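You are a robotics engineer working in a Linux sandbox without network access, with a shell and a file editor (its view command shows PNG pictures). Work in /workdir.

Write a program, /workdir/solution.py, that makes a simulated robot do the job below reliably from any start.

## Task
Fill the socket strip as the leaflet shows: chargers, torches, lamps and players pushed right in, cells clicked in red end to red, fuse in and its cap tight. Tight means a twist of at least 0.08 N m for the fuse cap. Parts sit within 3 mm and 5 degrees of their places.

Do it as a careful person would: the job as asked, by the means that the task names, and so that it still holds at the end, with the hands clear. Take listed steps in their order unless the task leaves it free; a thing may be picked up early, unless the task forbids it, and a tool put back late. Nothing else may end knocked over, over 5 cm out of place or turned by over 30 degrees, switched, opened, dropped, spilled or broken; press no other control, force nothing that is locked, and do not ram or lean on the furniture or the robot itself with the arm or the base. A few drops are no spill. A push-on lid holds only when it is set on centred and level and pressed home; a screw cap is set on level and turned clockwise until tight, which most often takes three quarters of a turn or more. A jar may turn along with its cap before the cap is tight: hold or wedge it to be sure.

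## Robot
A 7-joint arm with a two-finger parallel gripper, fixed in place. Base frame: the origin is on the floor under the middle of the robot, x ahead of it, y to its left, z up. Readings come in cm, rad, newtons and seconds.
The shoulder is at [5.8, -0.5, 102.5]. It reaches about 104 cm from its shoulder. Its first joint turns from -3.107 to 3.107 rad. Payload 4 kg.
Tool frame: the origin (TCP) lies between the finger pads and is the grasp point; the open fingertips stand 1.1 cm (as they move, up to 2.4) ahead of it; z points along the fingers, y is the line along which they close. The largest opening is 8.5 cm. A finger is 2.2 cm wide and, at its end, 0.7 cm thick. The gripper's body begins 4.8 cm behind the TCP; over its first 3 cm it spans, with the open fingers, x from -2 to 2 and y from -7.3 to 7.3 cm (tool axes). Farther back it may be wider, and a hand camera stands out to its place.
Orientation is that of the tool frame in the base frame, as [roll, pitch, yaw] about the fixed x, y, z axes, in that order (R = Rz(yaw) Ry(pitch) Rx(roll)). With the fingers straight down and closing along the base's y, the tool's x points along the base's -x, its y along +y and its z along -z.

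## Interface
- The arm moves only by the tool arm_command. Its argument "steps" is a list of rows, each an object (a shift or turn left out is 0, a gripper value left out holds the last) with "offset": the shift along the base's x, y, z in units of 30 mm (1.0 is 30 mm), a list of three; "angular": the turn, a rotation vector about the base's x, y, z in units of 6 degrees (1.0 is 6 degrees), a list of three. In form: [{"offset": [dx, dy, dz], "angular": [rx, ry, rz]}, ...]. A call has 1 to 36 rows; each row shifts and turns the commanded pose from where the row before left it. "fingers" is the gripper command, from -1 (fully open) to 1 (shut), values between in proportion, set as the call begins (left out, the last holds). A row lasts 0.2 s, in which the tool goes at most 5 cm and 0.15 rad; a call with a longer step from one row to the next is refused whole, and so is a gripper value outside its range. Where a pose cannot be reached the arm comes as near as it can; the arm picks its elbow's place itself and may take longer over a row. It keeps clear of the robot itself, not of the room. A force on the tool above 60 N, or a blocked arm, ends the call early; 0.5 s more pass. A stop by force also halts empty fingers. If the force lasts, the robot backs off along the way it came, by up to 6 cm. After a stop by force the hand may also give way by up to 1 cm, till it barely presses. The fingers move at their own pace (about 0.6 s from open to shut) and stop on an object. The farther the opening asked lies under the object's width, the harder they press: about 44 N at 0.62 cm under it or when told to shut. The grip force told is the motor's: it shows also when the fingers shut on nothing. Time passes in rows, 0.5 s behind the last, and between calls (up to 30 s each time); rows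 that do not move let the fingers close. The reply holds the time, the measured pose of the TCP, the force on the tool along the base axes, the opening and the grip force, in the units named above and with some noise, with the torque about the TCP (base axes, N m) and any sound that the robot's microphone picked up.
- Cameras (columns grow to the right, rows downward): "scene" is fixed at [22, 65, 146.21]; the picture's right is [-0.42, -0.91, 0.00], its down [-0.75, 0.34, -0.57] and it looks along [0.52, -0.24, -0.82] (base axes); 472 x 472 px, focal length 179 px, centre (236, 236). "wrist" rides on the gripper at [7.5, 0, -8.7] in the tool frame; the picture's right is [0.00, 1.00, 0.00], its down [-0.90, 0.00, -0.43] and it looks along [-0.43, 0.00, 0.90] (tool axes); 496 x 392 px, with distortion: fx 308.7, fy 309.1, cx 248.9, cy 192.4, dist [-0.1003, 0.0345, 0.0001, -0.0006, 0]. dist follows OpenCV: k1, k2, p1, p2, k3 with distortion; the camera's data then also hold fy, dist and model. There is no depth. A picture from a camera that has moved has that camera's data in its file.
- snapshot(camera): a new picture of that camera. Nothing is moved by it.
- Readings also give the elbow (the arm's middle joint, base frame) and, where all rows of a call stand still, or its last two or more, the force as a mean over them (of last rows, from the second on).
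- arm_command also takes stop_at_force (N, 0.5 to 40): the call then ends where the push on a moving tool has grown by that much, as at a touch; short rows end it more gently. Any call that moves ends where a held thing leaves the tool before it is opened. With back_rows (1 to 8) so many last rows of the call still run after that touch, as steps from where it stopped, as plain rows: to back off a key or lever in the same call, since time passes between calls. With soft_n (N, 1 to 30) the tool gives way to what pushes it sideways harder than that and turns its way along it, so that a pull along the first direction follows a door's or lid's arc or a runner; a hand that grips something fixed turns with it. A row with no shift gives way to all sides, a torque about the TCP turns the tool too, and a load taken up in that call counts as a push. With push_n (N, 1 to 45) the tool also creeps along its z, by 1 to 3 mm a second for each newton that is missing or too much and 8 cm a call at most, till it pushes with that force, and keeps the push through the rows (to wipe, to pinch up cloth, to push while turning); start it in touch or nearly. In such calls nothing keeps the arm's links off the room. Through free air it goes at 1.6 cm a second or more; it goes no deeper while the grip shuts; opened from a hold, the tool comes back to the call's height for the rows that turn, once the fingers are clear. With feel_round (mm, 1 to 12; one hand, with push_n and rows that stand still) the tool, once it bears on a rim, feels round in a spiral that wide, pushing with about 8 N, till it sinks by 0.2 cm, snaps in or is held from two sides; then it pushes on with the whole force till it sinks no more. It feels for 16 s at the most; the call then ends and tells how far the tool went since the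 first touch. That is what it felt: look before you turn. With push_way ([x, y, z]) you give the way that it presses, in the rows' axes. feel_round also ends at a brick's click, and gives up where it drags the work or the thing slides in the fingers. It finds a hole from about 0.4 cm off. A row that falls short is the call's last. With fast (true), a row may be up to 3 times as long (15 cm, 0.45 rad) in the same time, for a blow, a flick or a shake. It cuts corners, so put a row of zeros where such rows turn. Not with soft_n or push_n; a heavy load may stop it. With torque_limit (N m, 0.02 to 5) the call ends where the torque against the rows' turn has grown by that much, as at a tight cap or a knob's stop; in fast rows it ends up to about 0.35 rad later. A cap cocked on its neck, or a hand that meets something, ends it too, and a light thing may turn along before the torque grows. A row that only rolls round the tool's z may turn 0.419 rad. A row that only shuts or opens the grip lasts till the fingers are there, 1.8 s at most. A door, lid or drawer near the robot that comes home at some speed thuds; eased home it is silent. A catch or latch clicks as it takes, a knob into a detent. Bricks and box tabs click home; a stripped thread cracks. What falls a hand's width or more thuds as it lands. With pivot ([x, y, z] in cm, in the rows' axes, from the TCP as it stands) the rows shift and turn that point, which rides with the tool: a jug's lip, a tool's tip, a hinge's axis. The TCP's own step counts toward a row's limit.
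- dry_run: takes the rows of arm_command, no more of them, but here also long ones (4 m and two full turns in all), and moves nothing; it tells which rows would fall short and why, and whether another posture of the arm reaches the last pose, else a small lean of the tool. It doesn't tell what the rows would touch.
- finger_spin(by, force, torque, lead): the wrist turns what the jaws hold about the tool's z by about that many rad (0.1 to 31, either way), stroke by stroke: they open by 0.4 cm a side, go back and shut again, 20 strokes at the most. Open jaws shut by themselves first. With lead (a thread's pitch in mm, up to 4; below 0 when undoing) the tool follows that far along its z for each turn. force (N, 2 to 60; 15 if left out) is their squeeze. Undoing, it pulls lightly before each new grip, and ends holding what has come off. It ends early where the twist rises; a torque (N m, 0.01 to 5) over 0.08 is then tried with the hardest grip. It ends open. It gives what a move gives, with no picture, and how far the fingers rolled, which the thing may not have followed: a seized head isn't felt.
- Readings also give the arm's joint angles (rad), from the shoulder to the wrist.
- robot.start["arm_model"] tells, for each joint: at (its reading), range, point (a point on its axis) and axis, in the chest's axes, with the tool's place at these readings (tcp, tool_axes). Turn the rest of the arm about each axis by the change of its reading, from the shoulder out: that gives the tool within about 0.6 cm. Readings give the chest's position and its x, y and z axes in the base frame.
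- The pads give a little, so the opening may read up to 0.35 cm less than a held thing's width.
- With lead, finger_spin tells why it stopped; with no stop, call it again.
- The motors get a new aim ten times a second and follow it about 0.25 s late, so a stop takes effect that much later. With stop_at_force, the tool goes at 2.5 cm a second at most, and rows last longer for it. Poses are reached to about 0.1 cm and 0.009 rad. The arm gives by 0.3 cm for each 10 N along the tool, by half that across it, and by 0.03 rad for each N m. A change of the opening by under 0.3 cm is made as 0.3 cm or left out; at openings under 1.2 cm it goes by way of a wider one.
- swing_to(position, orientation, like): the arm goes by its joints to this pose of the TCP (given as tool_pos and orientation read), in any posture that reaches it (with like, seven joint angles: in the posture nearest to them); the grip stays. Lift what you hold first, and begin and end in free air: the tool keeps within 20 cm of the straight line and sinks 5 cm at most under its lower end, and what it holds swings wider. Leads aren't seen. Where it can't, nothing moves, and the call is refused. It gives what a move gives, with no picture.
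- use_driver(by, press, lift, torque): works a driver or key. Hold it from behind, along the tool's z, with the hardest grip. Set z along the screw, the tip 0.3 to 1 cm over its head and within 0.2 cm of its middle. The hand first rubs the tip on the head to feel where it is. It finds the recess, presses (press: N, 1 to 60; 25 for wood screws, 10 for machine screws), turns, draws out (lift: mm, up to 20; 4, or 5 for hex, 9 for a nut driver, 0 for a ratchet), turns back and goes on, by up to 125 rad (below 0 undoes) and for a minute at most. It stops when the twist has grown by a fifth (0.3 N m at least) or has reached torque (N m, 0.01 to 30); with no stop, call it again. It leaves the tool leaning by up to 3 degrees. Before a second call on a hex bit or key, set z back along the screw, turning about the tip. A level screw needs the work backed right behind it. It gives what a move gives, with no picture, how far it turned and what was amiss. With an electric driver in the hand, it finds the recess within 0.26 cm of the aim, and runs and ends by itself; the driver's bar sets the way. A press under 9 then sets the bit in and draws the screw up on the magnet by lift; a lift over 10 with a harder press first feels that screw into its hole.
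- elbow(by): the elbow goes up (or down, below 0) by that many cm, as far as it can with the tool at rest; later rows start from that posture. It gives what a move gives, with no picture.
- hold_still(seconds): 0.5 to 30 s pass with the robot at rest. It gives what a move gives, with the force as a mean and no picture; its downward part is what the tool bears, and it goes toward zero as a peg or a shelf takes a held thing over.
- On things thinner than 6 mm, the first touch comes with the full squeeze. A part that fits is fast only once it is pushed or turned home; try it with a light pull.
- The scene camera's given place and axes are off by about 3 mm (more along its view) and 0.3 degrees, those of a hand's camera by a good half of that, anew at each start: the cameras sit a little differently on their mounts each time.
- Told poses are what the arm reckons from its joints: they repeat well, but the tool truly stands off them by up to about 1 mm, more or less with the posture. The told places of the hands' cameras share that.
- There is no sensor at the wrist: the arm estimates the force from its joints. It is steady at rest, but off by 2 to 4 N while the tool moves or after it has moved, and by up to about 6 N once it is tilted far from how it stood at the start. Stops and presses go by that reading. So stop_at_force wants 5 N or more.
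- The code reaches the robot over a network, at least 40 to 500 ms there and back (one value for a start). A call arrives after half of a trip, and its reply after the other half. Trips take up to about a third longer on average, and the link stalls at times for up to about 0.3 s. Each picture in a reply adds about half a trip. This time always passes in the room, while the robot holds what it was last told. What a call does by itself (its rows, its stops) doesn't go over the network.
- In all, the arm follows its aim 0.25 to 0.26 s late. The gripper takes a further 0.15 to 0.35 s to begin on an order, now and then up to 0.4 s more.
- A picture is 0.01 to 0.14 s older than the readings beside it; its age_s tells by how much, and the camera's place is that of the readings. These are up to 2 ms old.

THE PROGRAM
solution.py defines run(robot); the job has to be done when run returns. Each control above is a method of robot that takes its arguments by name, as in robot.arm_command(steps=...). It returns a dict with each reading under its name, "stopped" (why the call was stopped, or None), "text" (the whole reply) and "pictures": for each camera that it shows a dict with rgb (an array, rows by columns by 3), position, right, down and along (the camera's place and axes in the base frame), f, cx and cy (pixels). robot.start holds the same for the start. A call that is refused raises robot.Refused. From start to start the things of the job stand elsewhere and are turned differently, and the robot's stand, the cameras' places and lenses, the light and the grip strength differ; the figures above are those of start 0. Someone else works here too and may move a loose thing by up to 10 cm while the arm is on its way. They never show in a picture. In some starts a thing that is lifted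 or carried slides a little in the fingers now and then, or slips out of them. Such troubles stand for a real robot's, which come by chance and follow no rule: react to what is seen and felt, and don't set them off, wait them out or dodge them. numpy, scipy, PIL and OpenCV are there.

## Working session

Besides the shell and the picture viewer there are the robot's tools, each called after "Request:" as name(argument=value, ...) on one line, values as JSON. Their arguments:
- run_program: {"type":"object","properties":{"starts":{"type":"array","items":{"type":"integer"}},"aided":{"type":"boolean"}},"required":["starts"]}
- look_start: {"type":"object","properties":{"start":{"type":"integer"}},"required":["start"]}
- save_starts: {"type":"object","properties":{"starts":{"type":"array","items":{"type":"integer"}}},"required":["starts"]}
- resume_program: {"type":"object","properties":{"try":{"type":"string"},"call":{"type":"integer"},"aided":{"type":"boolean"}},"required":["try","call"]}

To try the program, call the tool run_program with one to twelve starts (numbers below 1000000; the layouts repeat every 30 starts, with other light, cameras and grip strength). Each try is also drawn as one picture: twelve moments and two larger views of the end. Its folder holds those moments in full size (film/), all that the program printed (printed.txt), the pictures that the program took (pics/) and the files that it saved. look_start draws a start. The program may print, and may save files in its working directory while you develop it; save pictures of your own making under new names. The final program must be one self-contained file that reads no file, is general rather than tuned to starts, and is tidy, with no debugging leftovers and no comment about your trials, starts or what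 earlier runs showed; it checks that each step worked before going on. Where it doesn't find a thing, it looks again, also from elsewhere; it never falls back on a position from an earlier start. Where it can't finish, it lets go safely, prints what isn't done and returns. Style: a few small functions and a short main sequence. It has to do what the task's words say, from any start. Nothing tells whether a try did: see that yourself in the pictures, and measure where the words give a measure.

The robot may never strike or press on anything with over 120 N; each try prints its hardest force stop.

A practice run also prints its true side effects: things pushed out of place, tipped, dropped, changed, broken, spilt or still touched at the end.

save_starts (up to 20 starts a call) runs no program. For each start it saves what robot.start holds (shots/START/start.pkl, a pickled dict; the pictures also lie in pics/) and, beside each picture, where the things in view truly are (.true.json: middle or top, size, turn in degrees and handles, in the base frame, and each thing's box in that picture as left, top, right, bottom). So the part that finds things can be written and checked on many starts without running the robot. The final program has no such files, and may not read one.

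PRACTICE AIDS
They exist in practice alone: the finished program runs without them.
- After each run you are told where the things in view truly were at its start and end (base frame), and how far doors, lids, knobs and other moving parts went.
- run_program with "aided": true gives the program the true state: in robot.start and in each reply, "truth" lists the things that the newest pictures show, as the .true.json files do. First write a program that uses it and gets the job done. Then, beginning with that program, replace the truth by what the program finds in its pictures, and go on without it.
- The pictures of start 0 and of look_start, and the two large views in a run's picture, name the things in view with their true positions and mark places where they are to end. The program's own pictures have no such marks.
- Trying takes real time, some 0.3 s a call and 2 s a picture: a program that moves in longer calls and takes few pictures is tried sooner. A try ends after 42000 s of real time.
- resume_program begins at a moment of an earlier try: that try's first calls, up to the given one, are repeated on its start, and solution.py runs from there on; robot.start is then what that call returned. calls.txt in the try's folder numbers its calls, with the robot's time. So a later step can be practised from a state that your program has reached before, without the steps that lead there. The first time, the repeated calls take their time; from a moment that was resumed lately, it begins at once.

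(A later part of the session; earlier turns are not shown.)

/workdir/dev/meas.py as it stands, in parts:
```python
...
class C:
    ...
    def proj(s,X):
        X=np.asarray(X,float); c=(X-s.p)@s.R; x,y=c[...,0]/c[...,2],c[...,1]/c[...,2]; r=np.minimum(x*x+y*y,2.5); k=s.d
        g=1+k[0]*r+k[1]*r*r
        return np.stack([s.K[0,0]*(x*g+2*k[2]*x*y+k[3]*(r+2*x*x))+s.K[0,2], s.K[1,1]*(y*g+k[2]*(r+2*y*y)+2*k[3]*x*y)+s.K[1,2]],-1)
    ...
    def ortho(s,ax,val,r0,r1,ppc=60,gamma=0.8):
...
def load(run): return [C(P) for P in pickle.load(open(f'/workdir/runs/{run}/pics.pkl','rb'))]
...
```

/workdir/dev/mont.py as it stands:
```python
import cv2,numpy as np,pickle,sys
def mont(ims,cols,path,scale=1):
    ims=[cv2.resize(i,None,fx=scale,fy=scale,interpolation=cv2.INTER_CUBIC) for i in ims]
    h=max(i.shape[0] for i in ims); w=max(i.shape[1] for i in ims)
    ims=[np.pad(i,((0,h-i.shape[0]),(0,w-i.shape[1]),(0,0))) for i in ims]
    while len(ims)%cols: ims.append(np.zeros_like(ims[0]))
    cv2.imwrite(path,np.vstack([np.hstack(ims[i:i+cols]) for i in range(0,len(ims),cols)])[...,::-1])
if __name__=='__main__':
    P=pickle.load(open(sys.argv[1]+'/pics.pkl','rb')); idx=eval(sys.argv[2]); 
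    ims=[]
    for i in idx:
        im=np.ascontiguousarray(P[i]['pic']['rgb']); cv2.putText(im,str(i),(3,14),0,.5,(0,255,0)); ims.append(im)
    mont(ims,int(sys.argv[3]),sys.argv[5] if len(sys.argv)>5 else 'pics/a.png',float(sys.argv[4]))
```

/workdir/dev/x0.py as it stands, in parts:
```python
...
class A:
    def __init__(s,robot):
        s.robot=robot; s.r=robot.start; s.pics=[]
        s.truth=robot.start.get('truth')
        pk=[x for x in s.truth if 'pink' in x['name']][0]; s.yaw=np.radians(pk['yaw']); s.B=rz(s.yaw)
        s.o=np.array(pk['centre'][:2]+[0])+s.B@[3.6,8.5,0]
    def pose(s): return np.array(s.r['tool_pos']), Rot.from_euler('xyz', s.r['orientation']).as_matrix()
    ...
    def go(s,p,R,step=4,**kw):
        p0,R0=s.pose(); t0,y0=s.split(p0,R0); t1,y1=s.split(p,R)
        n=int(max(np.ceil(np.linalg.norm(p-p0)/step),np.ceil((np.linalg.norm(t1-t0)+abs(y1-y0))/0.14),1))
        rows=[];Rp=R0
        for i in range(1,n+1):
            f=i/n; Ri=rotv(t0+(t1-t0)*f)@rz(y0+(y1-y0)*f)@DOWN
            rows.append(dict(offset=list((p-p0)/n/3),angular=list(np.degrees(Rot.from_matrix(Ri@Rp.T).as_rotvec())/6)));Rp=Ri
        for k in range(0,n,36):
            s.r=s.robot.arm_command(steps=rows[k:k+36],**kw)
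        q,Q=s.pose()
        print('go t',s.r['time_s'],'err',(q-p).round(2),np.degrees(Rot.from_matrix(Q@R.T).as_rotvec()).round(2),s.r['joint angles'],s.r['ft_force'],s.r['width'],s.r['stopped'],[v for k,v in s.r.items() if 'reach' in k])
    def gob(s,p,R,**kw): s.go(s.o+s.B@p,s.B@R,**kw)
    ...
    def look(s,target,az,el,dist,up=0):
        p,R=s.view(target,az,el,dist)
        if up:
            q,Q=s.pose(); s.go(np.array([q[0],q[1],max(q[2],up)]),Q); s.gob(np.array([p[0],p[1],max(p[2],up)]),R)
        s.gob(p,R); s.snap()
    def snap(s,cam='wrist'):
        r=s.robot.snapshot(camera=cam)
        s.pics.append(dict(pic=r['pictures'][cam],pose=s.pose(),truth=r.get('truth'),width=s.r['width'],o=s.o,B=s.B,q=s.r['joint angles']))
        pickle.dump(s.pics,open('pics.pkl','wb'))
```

```bash
cd /workdir; d=$(ls -d runs/* | tail -1); echo $d; cut -c1-200 $d/printed.txt | head -62;  python3 dev/mont.py $d "range(0,8)" 4 1 pics/a.png
```

```text
runs/006_start1
go t 6.5 err [-0.02  0.11  0.04] [ 0.02 -0.02  0.08] [0.874, 1.052, 0.775, 0.654, -0.654, 1.587, -1.218] [-0.8, -0.3, -1.0] 8.53 None []
hold 7.9 [-0.13  0.05  0.05] [0.09 0.   0.19] [-0.1, -1.1, -0.9] [0.07, -0.05, -0.1] 8.53 0.0
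hold 9.3 [-0.13  0.05  0.03] [0.09 0.   0.19] [0.0, -1.1, -0.9] [0.07, -0.04, -0.1] 8.53 0.0
hold 10.7 [-0.13  0.05  0.04] [0.09 0.   0.19] [0.0, -1.0, -0.9] [0.05, -0.04, -0.09] 8.53 0.0
[0.05 0.   0.  ] 11.8 [-0.    0.09  0.04] [0.09 0.   0.19] [0.5, -0.5, -0.6] [-0.09, 0.01, 0.02] 8.53 0.0
   hold 13.2 [-0.02  0.1   0.04] [0.09 0.   0.19] [0.5, -0.6, -0.4] [-0.08, 0.01, 0.02] 8.53 0.0
[0.05 0.   0.  ] 14.3 [-0.02  0.1   0.04] [0.09 0.   0.19] [0.6, -0.5, -0.4] [-0.1, 0.02, 0.02] 8.53 0.1
   hold 15.8 [-0.03  0.11  0.04] [0.09 0.   0.19] [0.5, -0.5, -0.4] [-0.09, 0.01, 0.03] 8.53 0.2
[0.05 0.   0.  ] 17.0 [0.01 0.04 0.06] [0.09 0.   0.31] [0.8, 0.7, -1.2] [-0.21, -0.14, -0.05] 8.53 0.0
   hold 18.4 [0.11 0.1  0.06] [0.09 0.   0.19] [1.3, 1.1, -1.6] [-0.33, 0.14, -0.05] 8.53 0.1
[0.05 0.   0.  ] 19.4 [0.11 0.1  0.06] [0.09 0.   0.19] [1.3, 1.1, -1.7] [-0.33, 0.13, -0.06] 8.53 0.2
   hold 20.8 [0.11 0.1  0.06] [0.09 0.   0.19] [1.4, 1.1, -1.8] [-0.34, 0.13, -0.05] 8.53 0.1
[0.   0.05 0.  ] 22.3 [0.11 0.1  0.06] [0.09 0.   0.19] [1.3, 1.2, -1.6] [-0.36, 0.14, -0.05] 8.53 0.0
   hold 23.7 [0.11 0.1  0.06] [0.09 0.   0.19] [1.2, 1.2, -1.8] [-0.35, 0.11, -0.05] 8.53 0.0
[0.   0.05 0.  ] 25.2 [0.12 0.23 0.01] [0.02 0.   0.19] [0.3, 0.7, -1.6] [-0.34, 0.08, 0.01] 8.53 0.1
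   hold 26.6 [0.12 0.23 0.03] [0.09 0.   0.19] [0.4, 0.8, -1.5] [-0.34, 0.09, 0.02] 8.53 0.1
[0.   0.05 0.  ] 28.2 [0.12 0.23 0.03] [0.09 0.   0.19] [0.3, 0.8, -1.6] [-0.36, 0.08, 0.02] 8.53 0.0
   hold 29.7 [0.12 0.23 0.03] [0.09 0.   0.19] [0.3, 0.6, -1.7] [-0.33, 0.08, 0.01] 8.53 0.0
[0.   0.05 0.  ] 31.2 [0.08 0.33 0.03] [0.09 0.   0.19] [-0.7, 1.0, -1.7] [-0.23, -0.26, 0.1] 8.53 0.0
   hold 32.6 [0.08 0.33 0.05] [0.09 0.   0.19] [-0.7, 1.1, -1.7] [-0.26, -0.25, 0.09] 8.53 0.0
[ 0.  0. -2.] 34.7 [ 0.08  0.31 -1.95] [0.09 0.   0.19] [1.1, 1.3, -0.5] [-0.34, -0.01, 0.12] 8.53 0.1
   hold 36.1 [ 0.08  0.31 -1.95] [0.09 0.   0.19] [1.0, 1.2, -0.5] [-0.32, -0.02, 0.13] 8.53 0.1
[ 0.  0. -2.] 38.3 [ 0.12  0.33 -3.97] [0.09 0.   0.19] [1.0, 0.4, 0.6] [-0.16, 0.14, 0.09] 8.53 0.1
   hold 39.7 [ 0.12  0.33 -3.97] [0.09 0.   0.19] [1.0, 0.2, 0.5] [-0.13, 0.15, 0.09] 8.53 0.0
[ 0.  0. -2.] 41.8 [ 0.1   0.31 -5.98] [0.09 0.   0.19] [1.2, 0.1, -0.4] [-0.04, 0.01, 0.14] 8.53 0.0
   hold 43.1 [ 0.1   0.31 -5.99] [0.09 0.   0.19] [1.2, 0.1, -0.4] [-0.03, 0.01, 0.14] 8.53 0.0
[-0.2 -0.2  6. ] 45.2 [-0.09  0.11 -0.03] [0.09 0.   0.19] [1.3, 0.5, -1.0] [-0.24, 0.12, 0.2] 8.53 0.1
   hold 46.7 [-0.09  0.11 -0.04] [0.09 0.   0.19] [1.3, 0.5, -1.0] [-0.24, 0.13, 0.21] 8.53 0.1
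[ 0.  0. -2.] 48.5 [-0.08  0.12 -2.01] [0.09 0.   0.31] [0.1, 0.2, 0.4] [-0.21, -0.18, 0.13] 8.53 0.0
   hold 49.8 [-0.03  0.12 -2.  ] [0.09 0.   0.19] [0.0, -0.1, 0.4] [-0.18, -0.19, 0.12] 8.53 0.0
[ 0.  0. -2.] 51.7 [-0.11  0.13 -4.07] [0.03 0.   0.19] [1.1, -1.0, 0.0] [-0.03, 0.13, 0.14] 8.53 0.1
   hold 53.1 [-0.1   0.15 -4.02] [0.09 0.   0.19] [1.2, -1.1, 0.0] [-0.03, 0.14, 0.14] 8.53 0.1
[ 0.  0. -2.] 54.7 [-0.14  0.16 -5.98] [0.09 0.   0.31] [-0.2, 1.7, -1.1] [-0.42, 0.05, 0.18] 8.53 0.1
   hold 56.2 [-0.09  0.15 -5.98] [0.09 0.   0.19] [-0.1, 1.6, -1.0] [-0.4, 0.06, 0.17] 8.53 0.1
[0 0 6] 58.4 [-0.06  0.12  0.02] [0.09 0.   0.19] [1.8, 1.0, -0.2] [-0.23, 0.33, -0.03] 8.53 0.1
   hold 59.7 [-0.06  0.12  0.  ] [0.09 0.   0.19] [1.8, 0.9, -0.3] [-0.23, 0.33, -0.03] 8.53 0.0
[10.  0.  0.] 61.9 [9.96 0.09 0.  ] [0.09 0.   0.19] [0.0, 0.1, -1.9] [-0.24, -0.14, -0.08] 8.53 0.0
[-10.   0.   0.] 64.0 [-0.1   0.11  0.01] [0.09 0.   0.19] [0.4, -0.6, -0.5] [0.02, -0.09, 0.11] 8.53 0.1
   hold 65.4 [-0.09  0.1   0.  ] [0.09 0.   0.19] [0.5, -0.5, -0.5] [0.0, -0.08, 0.1] 8.53 0.1
[10.  0.  0.] 67.5 [ 9.95  0.09 -0.02] [0.09 0.   0.19] [1.3, -0.2, -1.5] [-0.16, 0.11, 0.09] 8.53 0.0
[-10.   0.   0.] 69.7 [-0.09  0.1  -0.04] [0.09 0.   0.19] [0.4, -0.2, -1.6] [-0.19, -0.03, 0.14] 8.53 0.0
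   hold 71.1 [-0.11  0.1  -0.04] [0.09 0.   0.19] [0.3, -0.1, -1.6] [-0.21, -0.04, 0.15] 8.53 0.1
[10.  0.  0.] 73.2 [9.96 0.09 0.  ] [0.09 0.   0.19] [-0.5, 0.3, 0.6] [-0.11, -0.14, 0.09] 8.53 0.0
[-10.   0.   0.] 75.3 [-0.09  0.07  0.  ] [0.09 0.   0.19] [1.2, -1.2, -1.0] [0.05, 0.14, 0.05] 8.53 0.0
   hold 76.8 [-0.09  0.08 -0.04] [0.09 0.   0.31] [1.1, -1.1, -1.2] [0.04, 0.13, 0.05] 8.53 0.1
go t 78.4 err [0.02 0.04 0.02] [-0.06  0.06 -0.21] [0.918, 1.141, 0.78, 0.831, -0.712, 1.375, -1.148] [1.2, 1.7, 0.4] 8.53 None []
-1 79.5 [ 0.01  0.01 -9.98] [-0.09  0.   -0.32] [0.9, 1.8, -0.4] [-0.37, 0.03, 0.05] 8.53 0.0
-0.6 81.6 [ 0.01  0.01 -9.99] [-0.09  0.   -0.32] [1.0, 1.8, -0.2] [-0.37, 0.03, 0.06] 6.8 0.1
-0.2 83.8 [ 0.01  0.01 -9.99] [-0.09  0.   -0.32] [0.8, 1.9, -0.3] [-0.37, 0.02, 0.07] 5.12 0.0
0.2 85.9 [ 0.01  0.01 -9.99] [-0.09  0.   -0.32] [0.7, 1.9, -0.3] [-0.37, 0.0, 0.06] 3.4 0.1
0.5 88.1 [ 0.01  0.01 -9.99] [-0.09  0.   -0.32] [0.8, 1.7, -0.3] [-0.35, 0.01, 0.06] 2.11 0.1
0.7 90.1 [ 0.01  0.01 -9.99] [-0.09  0.   -0.32] [0.9, 1.9, -0.3] [-0.38, 0.02, 0.06] 1.32 0.1
0.85 92.1 [ 0.01  0.01 -9.99] [-0.09  0.   -0.32] [0.8, 1.9, -0.2] [-0.37, 0.0, 0.06] 0.64 0.0
1 94.0 [ 0.01  0.01 -9.99] [-0.09  0.   -0.32] [0.7, 1.9, -0.2] [-0.38, 0.0, 0.06] 0.0 40.0
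time_s: 94.0
tool_pos: [58.46, 41.35, 82.01]
orientation: [3.14, 0.0, -0.791]
ft_force: [0.7, 1.9, -0.2]
mean force: [0.78, 1.88, -0.24]
ft_torque: [-0.38, 0.0, 0.06]
width: 0.0
finger_force: 40.0
```

View /workdir/pics/a.png

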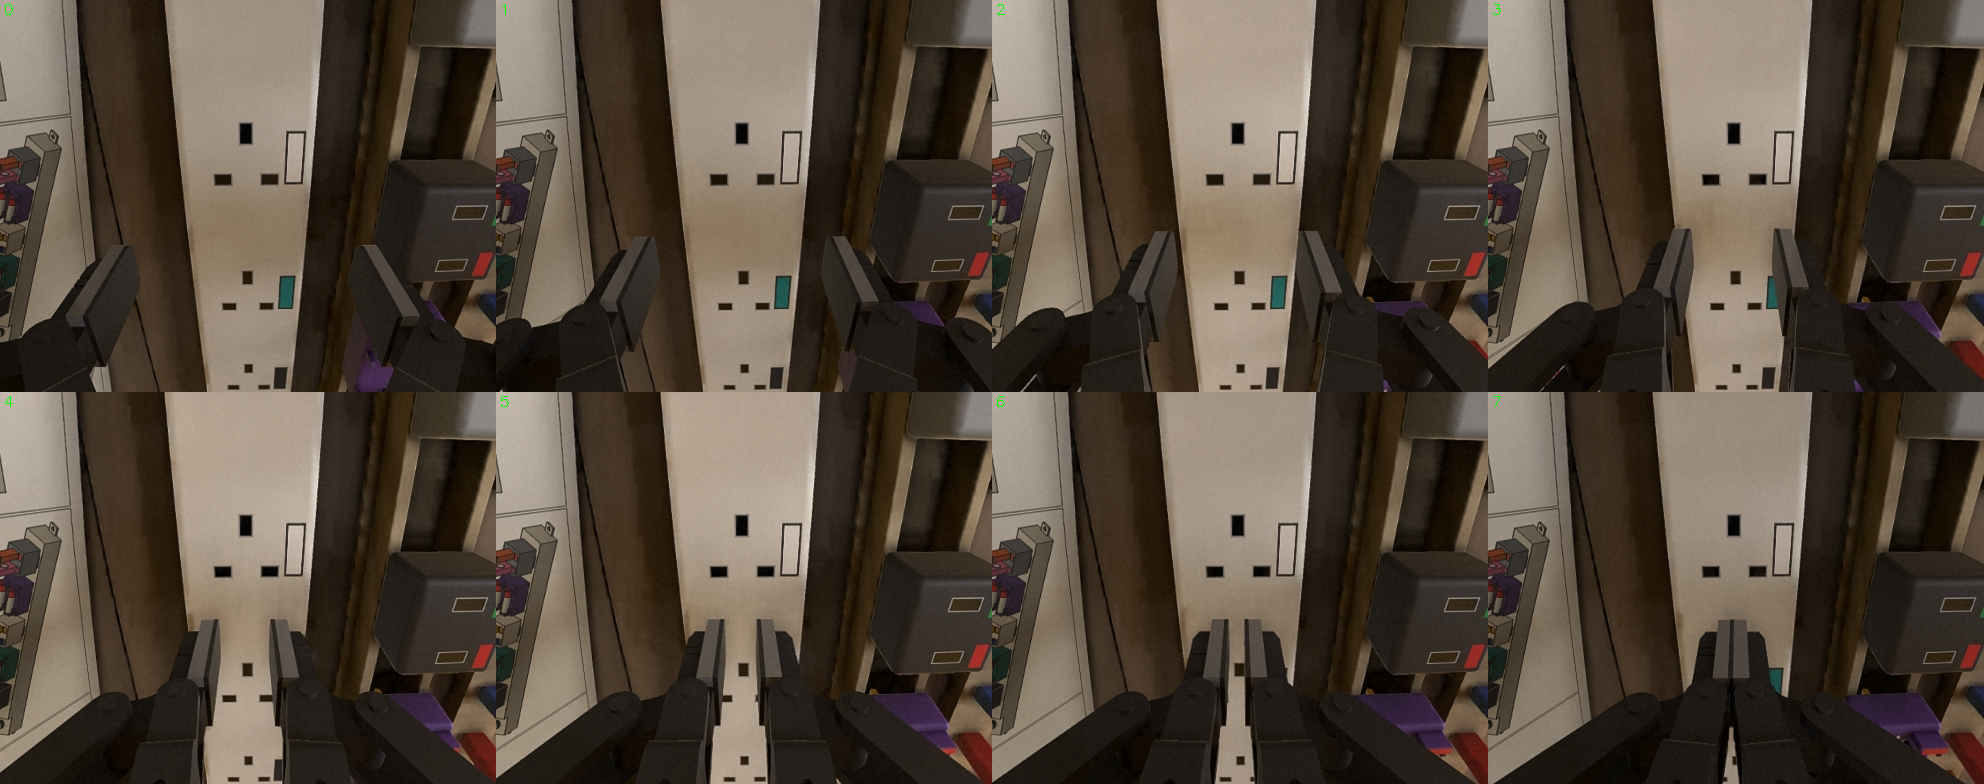

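```bash
cd /workdir
cd dev; cat >> meas.py <<'E'
def loadcal(run,x,shift=(0,0,0)):
    V=load(run)
    for c in V: c.p=c.p+c.R@x[:3]-shift; c.R=c.R@Rot.from_rotvec(x[3:6]).as_matrix()
    return V
def zoom(c,X,half=70,s=5,gamma=.7):
    u,v=np.round(c.proj(X)).astype(int); x0,y0=u-half,v-half
    M=np.array([[1/s,0,x0],[0,1/s,y0]],np.float32)
    im=cv2.warpAffine(c.rgb,M,(2*half*s,2*half*s),flags=cv2.INTER_CUBIC|cv2.WARP_INVERSE_MAP); im=(255*(im/255.)**gamma).astype(np.uint8)
    for x in range(-(-x0//20)*20,x0+2*half,20): cv2.putText(im,str(x),((x-x0)*s,22),0,.4,(0,255,0)); cv2.line(im,((x-x0)*s,0),((x-x0)*s,10),(0,255,0))
    for y in range(-(-y0//20)*20,y0+2*half,20): cv2.putText(im,str(y),(12,(y-y0)*s+4),0,.4,(0,255,0)); cv2.line(im,(0,(y-y0)*s),(10,(y-y0)*s),(0,255,0))
    return im
E
python3 -c "
from meas import *
V=loadcal('005_start1',np.load('cal5.npy'),(-.1,.1,.04))
mont([V[1].ortho(2,77.0,(-27,-9),(5,14),55),V[6].ortho(2,77.0,(8,26),(5,14),55),V[13].ortho(2,79.6,(-25,-16),(-4,4),55),V[9].ortho(2,79.0,(-15,-6),(-4,4),55),V[0].ortho(2,73,(-30,30),(-18,22),16),V[20].ortho(2,74.9,(5,29),(-14,-2),40)],2,'../pics/a.png')
"
```

```text
(no output)
```

View /workdir/pics/a.png

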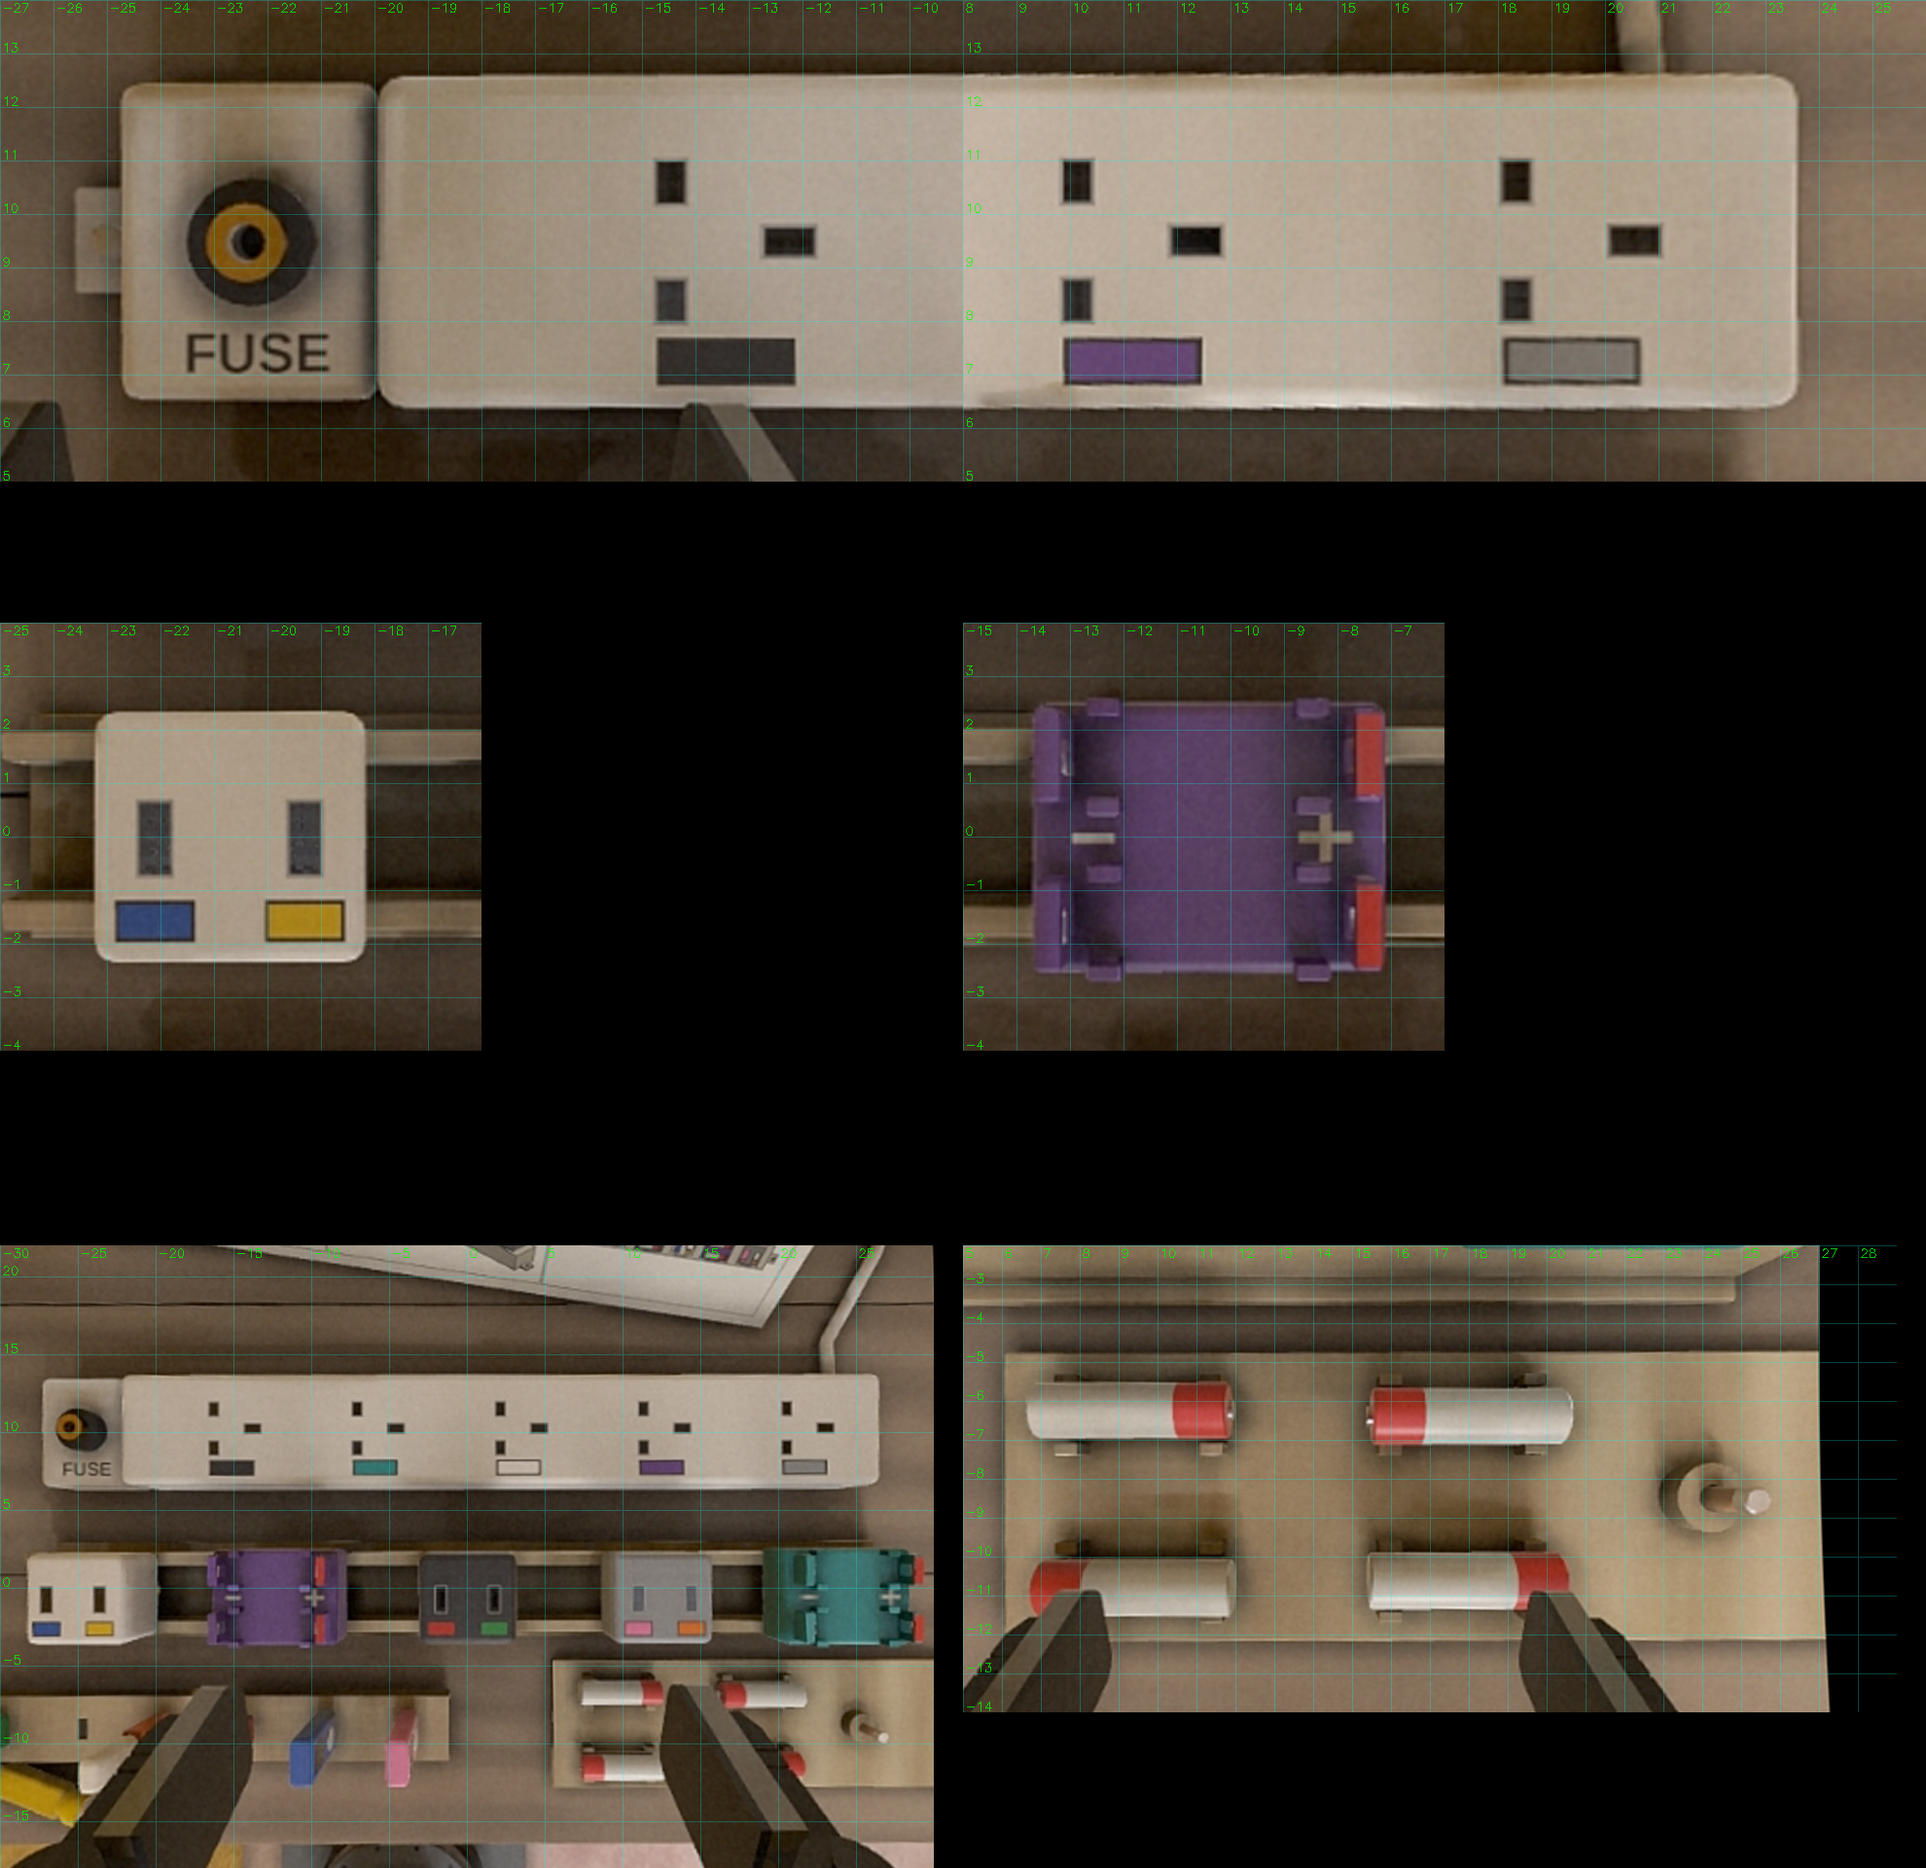

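```bash
cd /workdir
cd dev; python3 -c "
from meas import *
V=loadcal('005_start1',np.load('cal5.npy'),(-.1,.1,.04))
mont([zoom(V[8],(-10.4,0,78),80,4),zoom(V[11],(-10.4,0,78),80,4),zoom(V[25],(20.7,0,78),80,4),zoom(V[14],(-22.35,9.5,77),53,6),zoom(V[22],(24.4,-8.5,75),40,8),zoom(V[23],(39.2,-13.1,74),53,6)],3,'../pics/a.png')
"
```

```text
(no output)
```

View /workdir/pics/a.png

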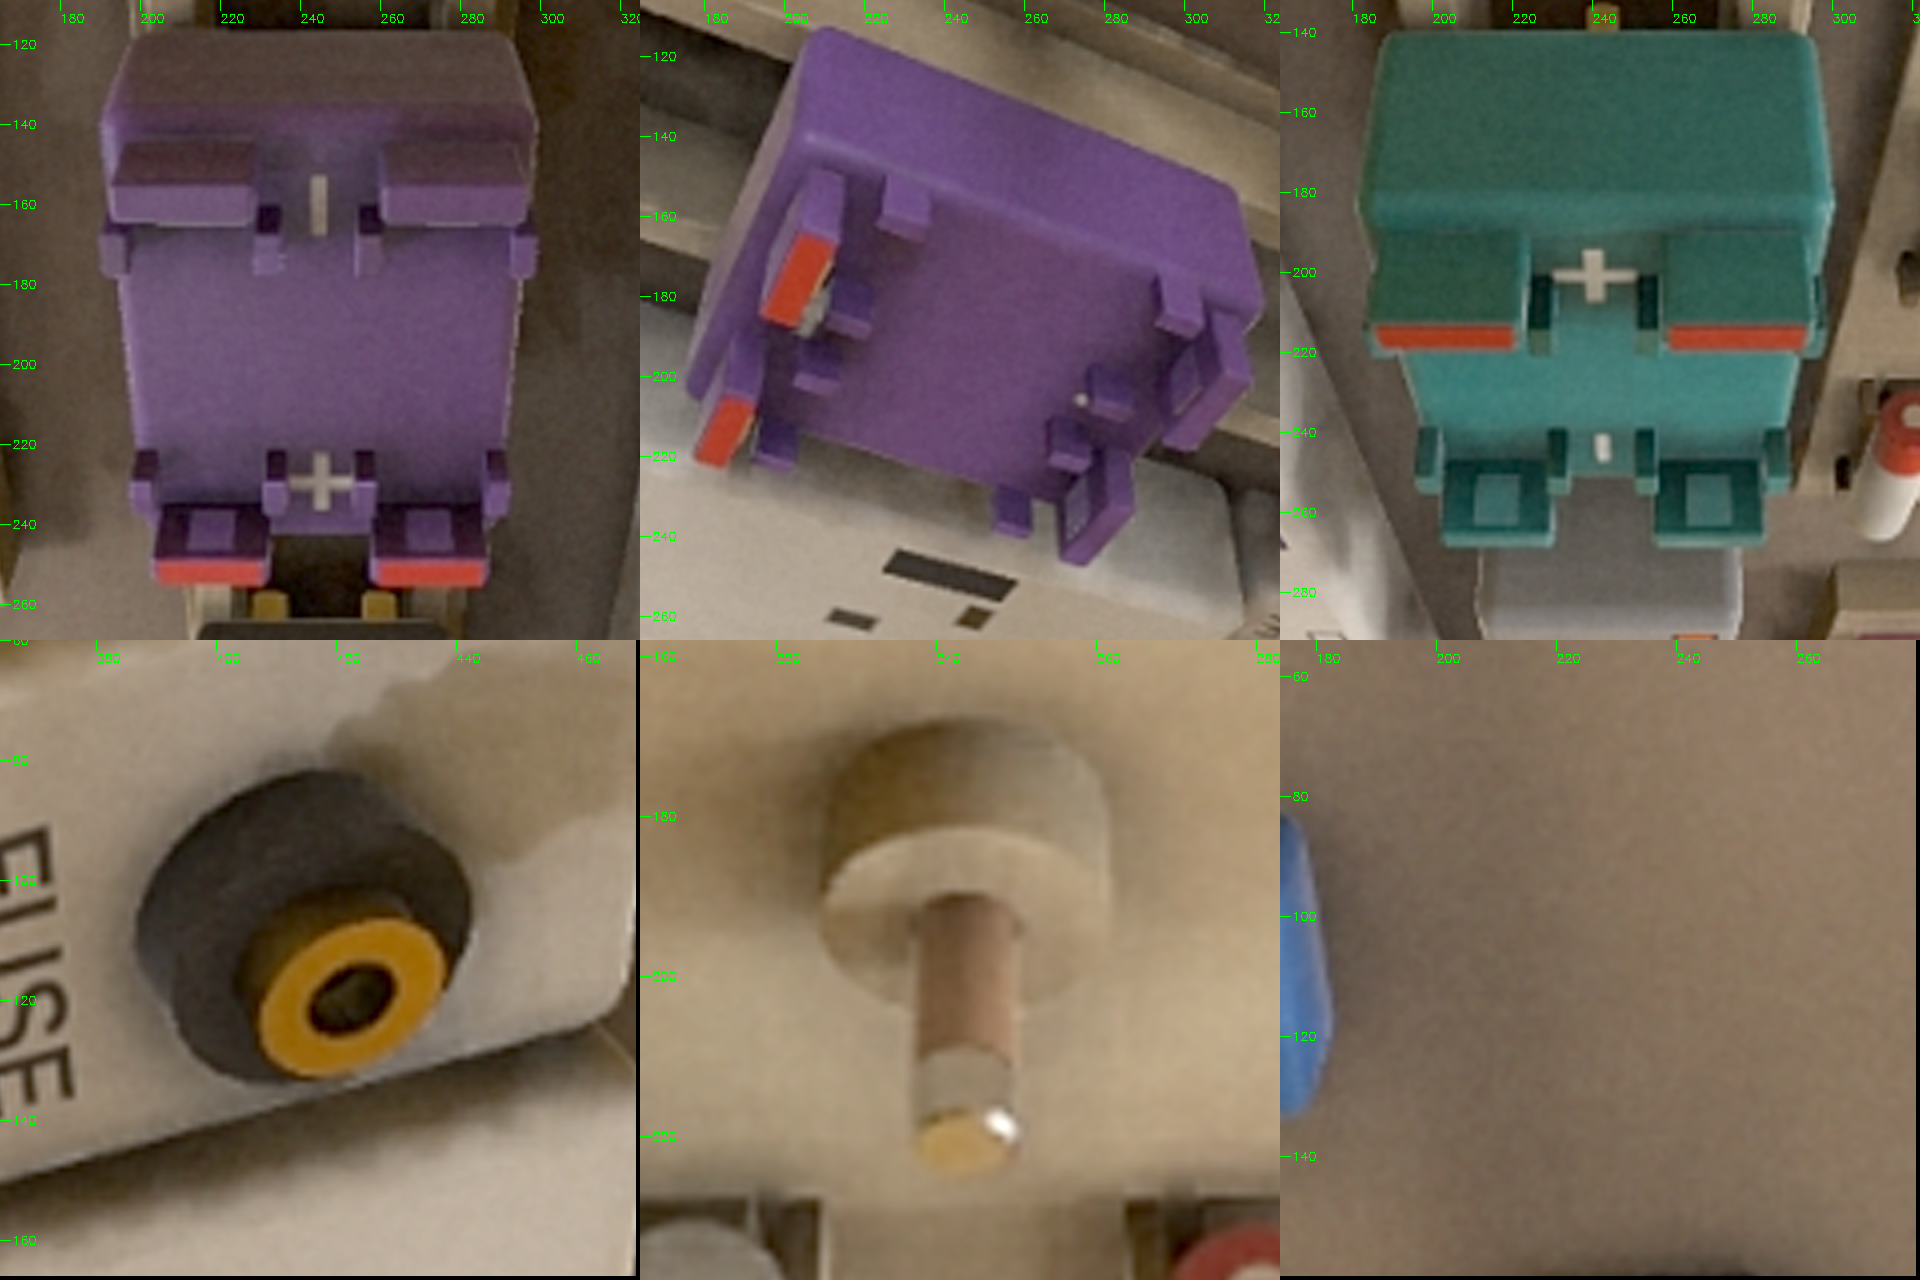

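```bash
cd /workdir; python3 - <<'E'
s=open('dev/x0.py').read()
s=s.replace("s.truth=robot.start.get('truth')","s.truth=robot.start.get('truth'); s.aim=s.pose(); s.quiet=True")
s=s.replace("p0,R0=s.pose(); t0","p0,R0=s.aim; t0")
s=s.replace("        q,Q=s.pose()\n        print(","        q,Q=s.pose(); bad=s.r['stopped'] or any('reach' in k for k in s.r); s.aim=(q,Q) if bad else (p,R)\n        if bad or not s.quiet: print(")
s=s.replace("        pickle.dump(s.pics,open('pics.pkl','wb'))","    def save(s): pickle.dump(s.pics,open('pics.pkl','wb'))")
open('dev/x0.py','w').write(s)
E
cat dev/x0.py - > solution.py <<'E'
def run(robot):
    a=A(robot)
    for u in (0,-13,-26,13,26): a.look([u,-4,73],90,90,36)
    T={}
    for P in a.pics:
        for x in P['truth']: T[x['name']]=x
    a.look([4,9.5,77],0,65,22)
    a.look([-18,9.5,77],90,90,22)
    a.look([4,9.5,77],170,65,22)
    for n,x in T.items():
        if n=='fuse cap' or (x['tilt']>1 and ('charger' in n or 'torch' in n)):
            c=a.B.T@(np.array(x['centre'])-a.o)
            for az,el in ((-30,60),(100,85)) if c[0]<0 else ((100,85),(200,55)):
                a.look(c,az,el,21); a.pics[-1]['what']=n
    a.save()
E
```

```text
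(no output)
```

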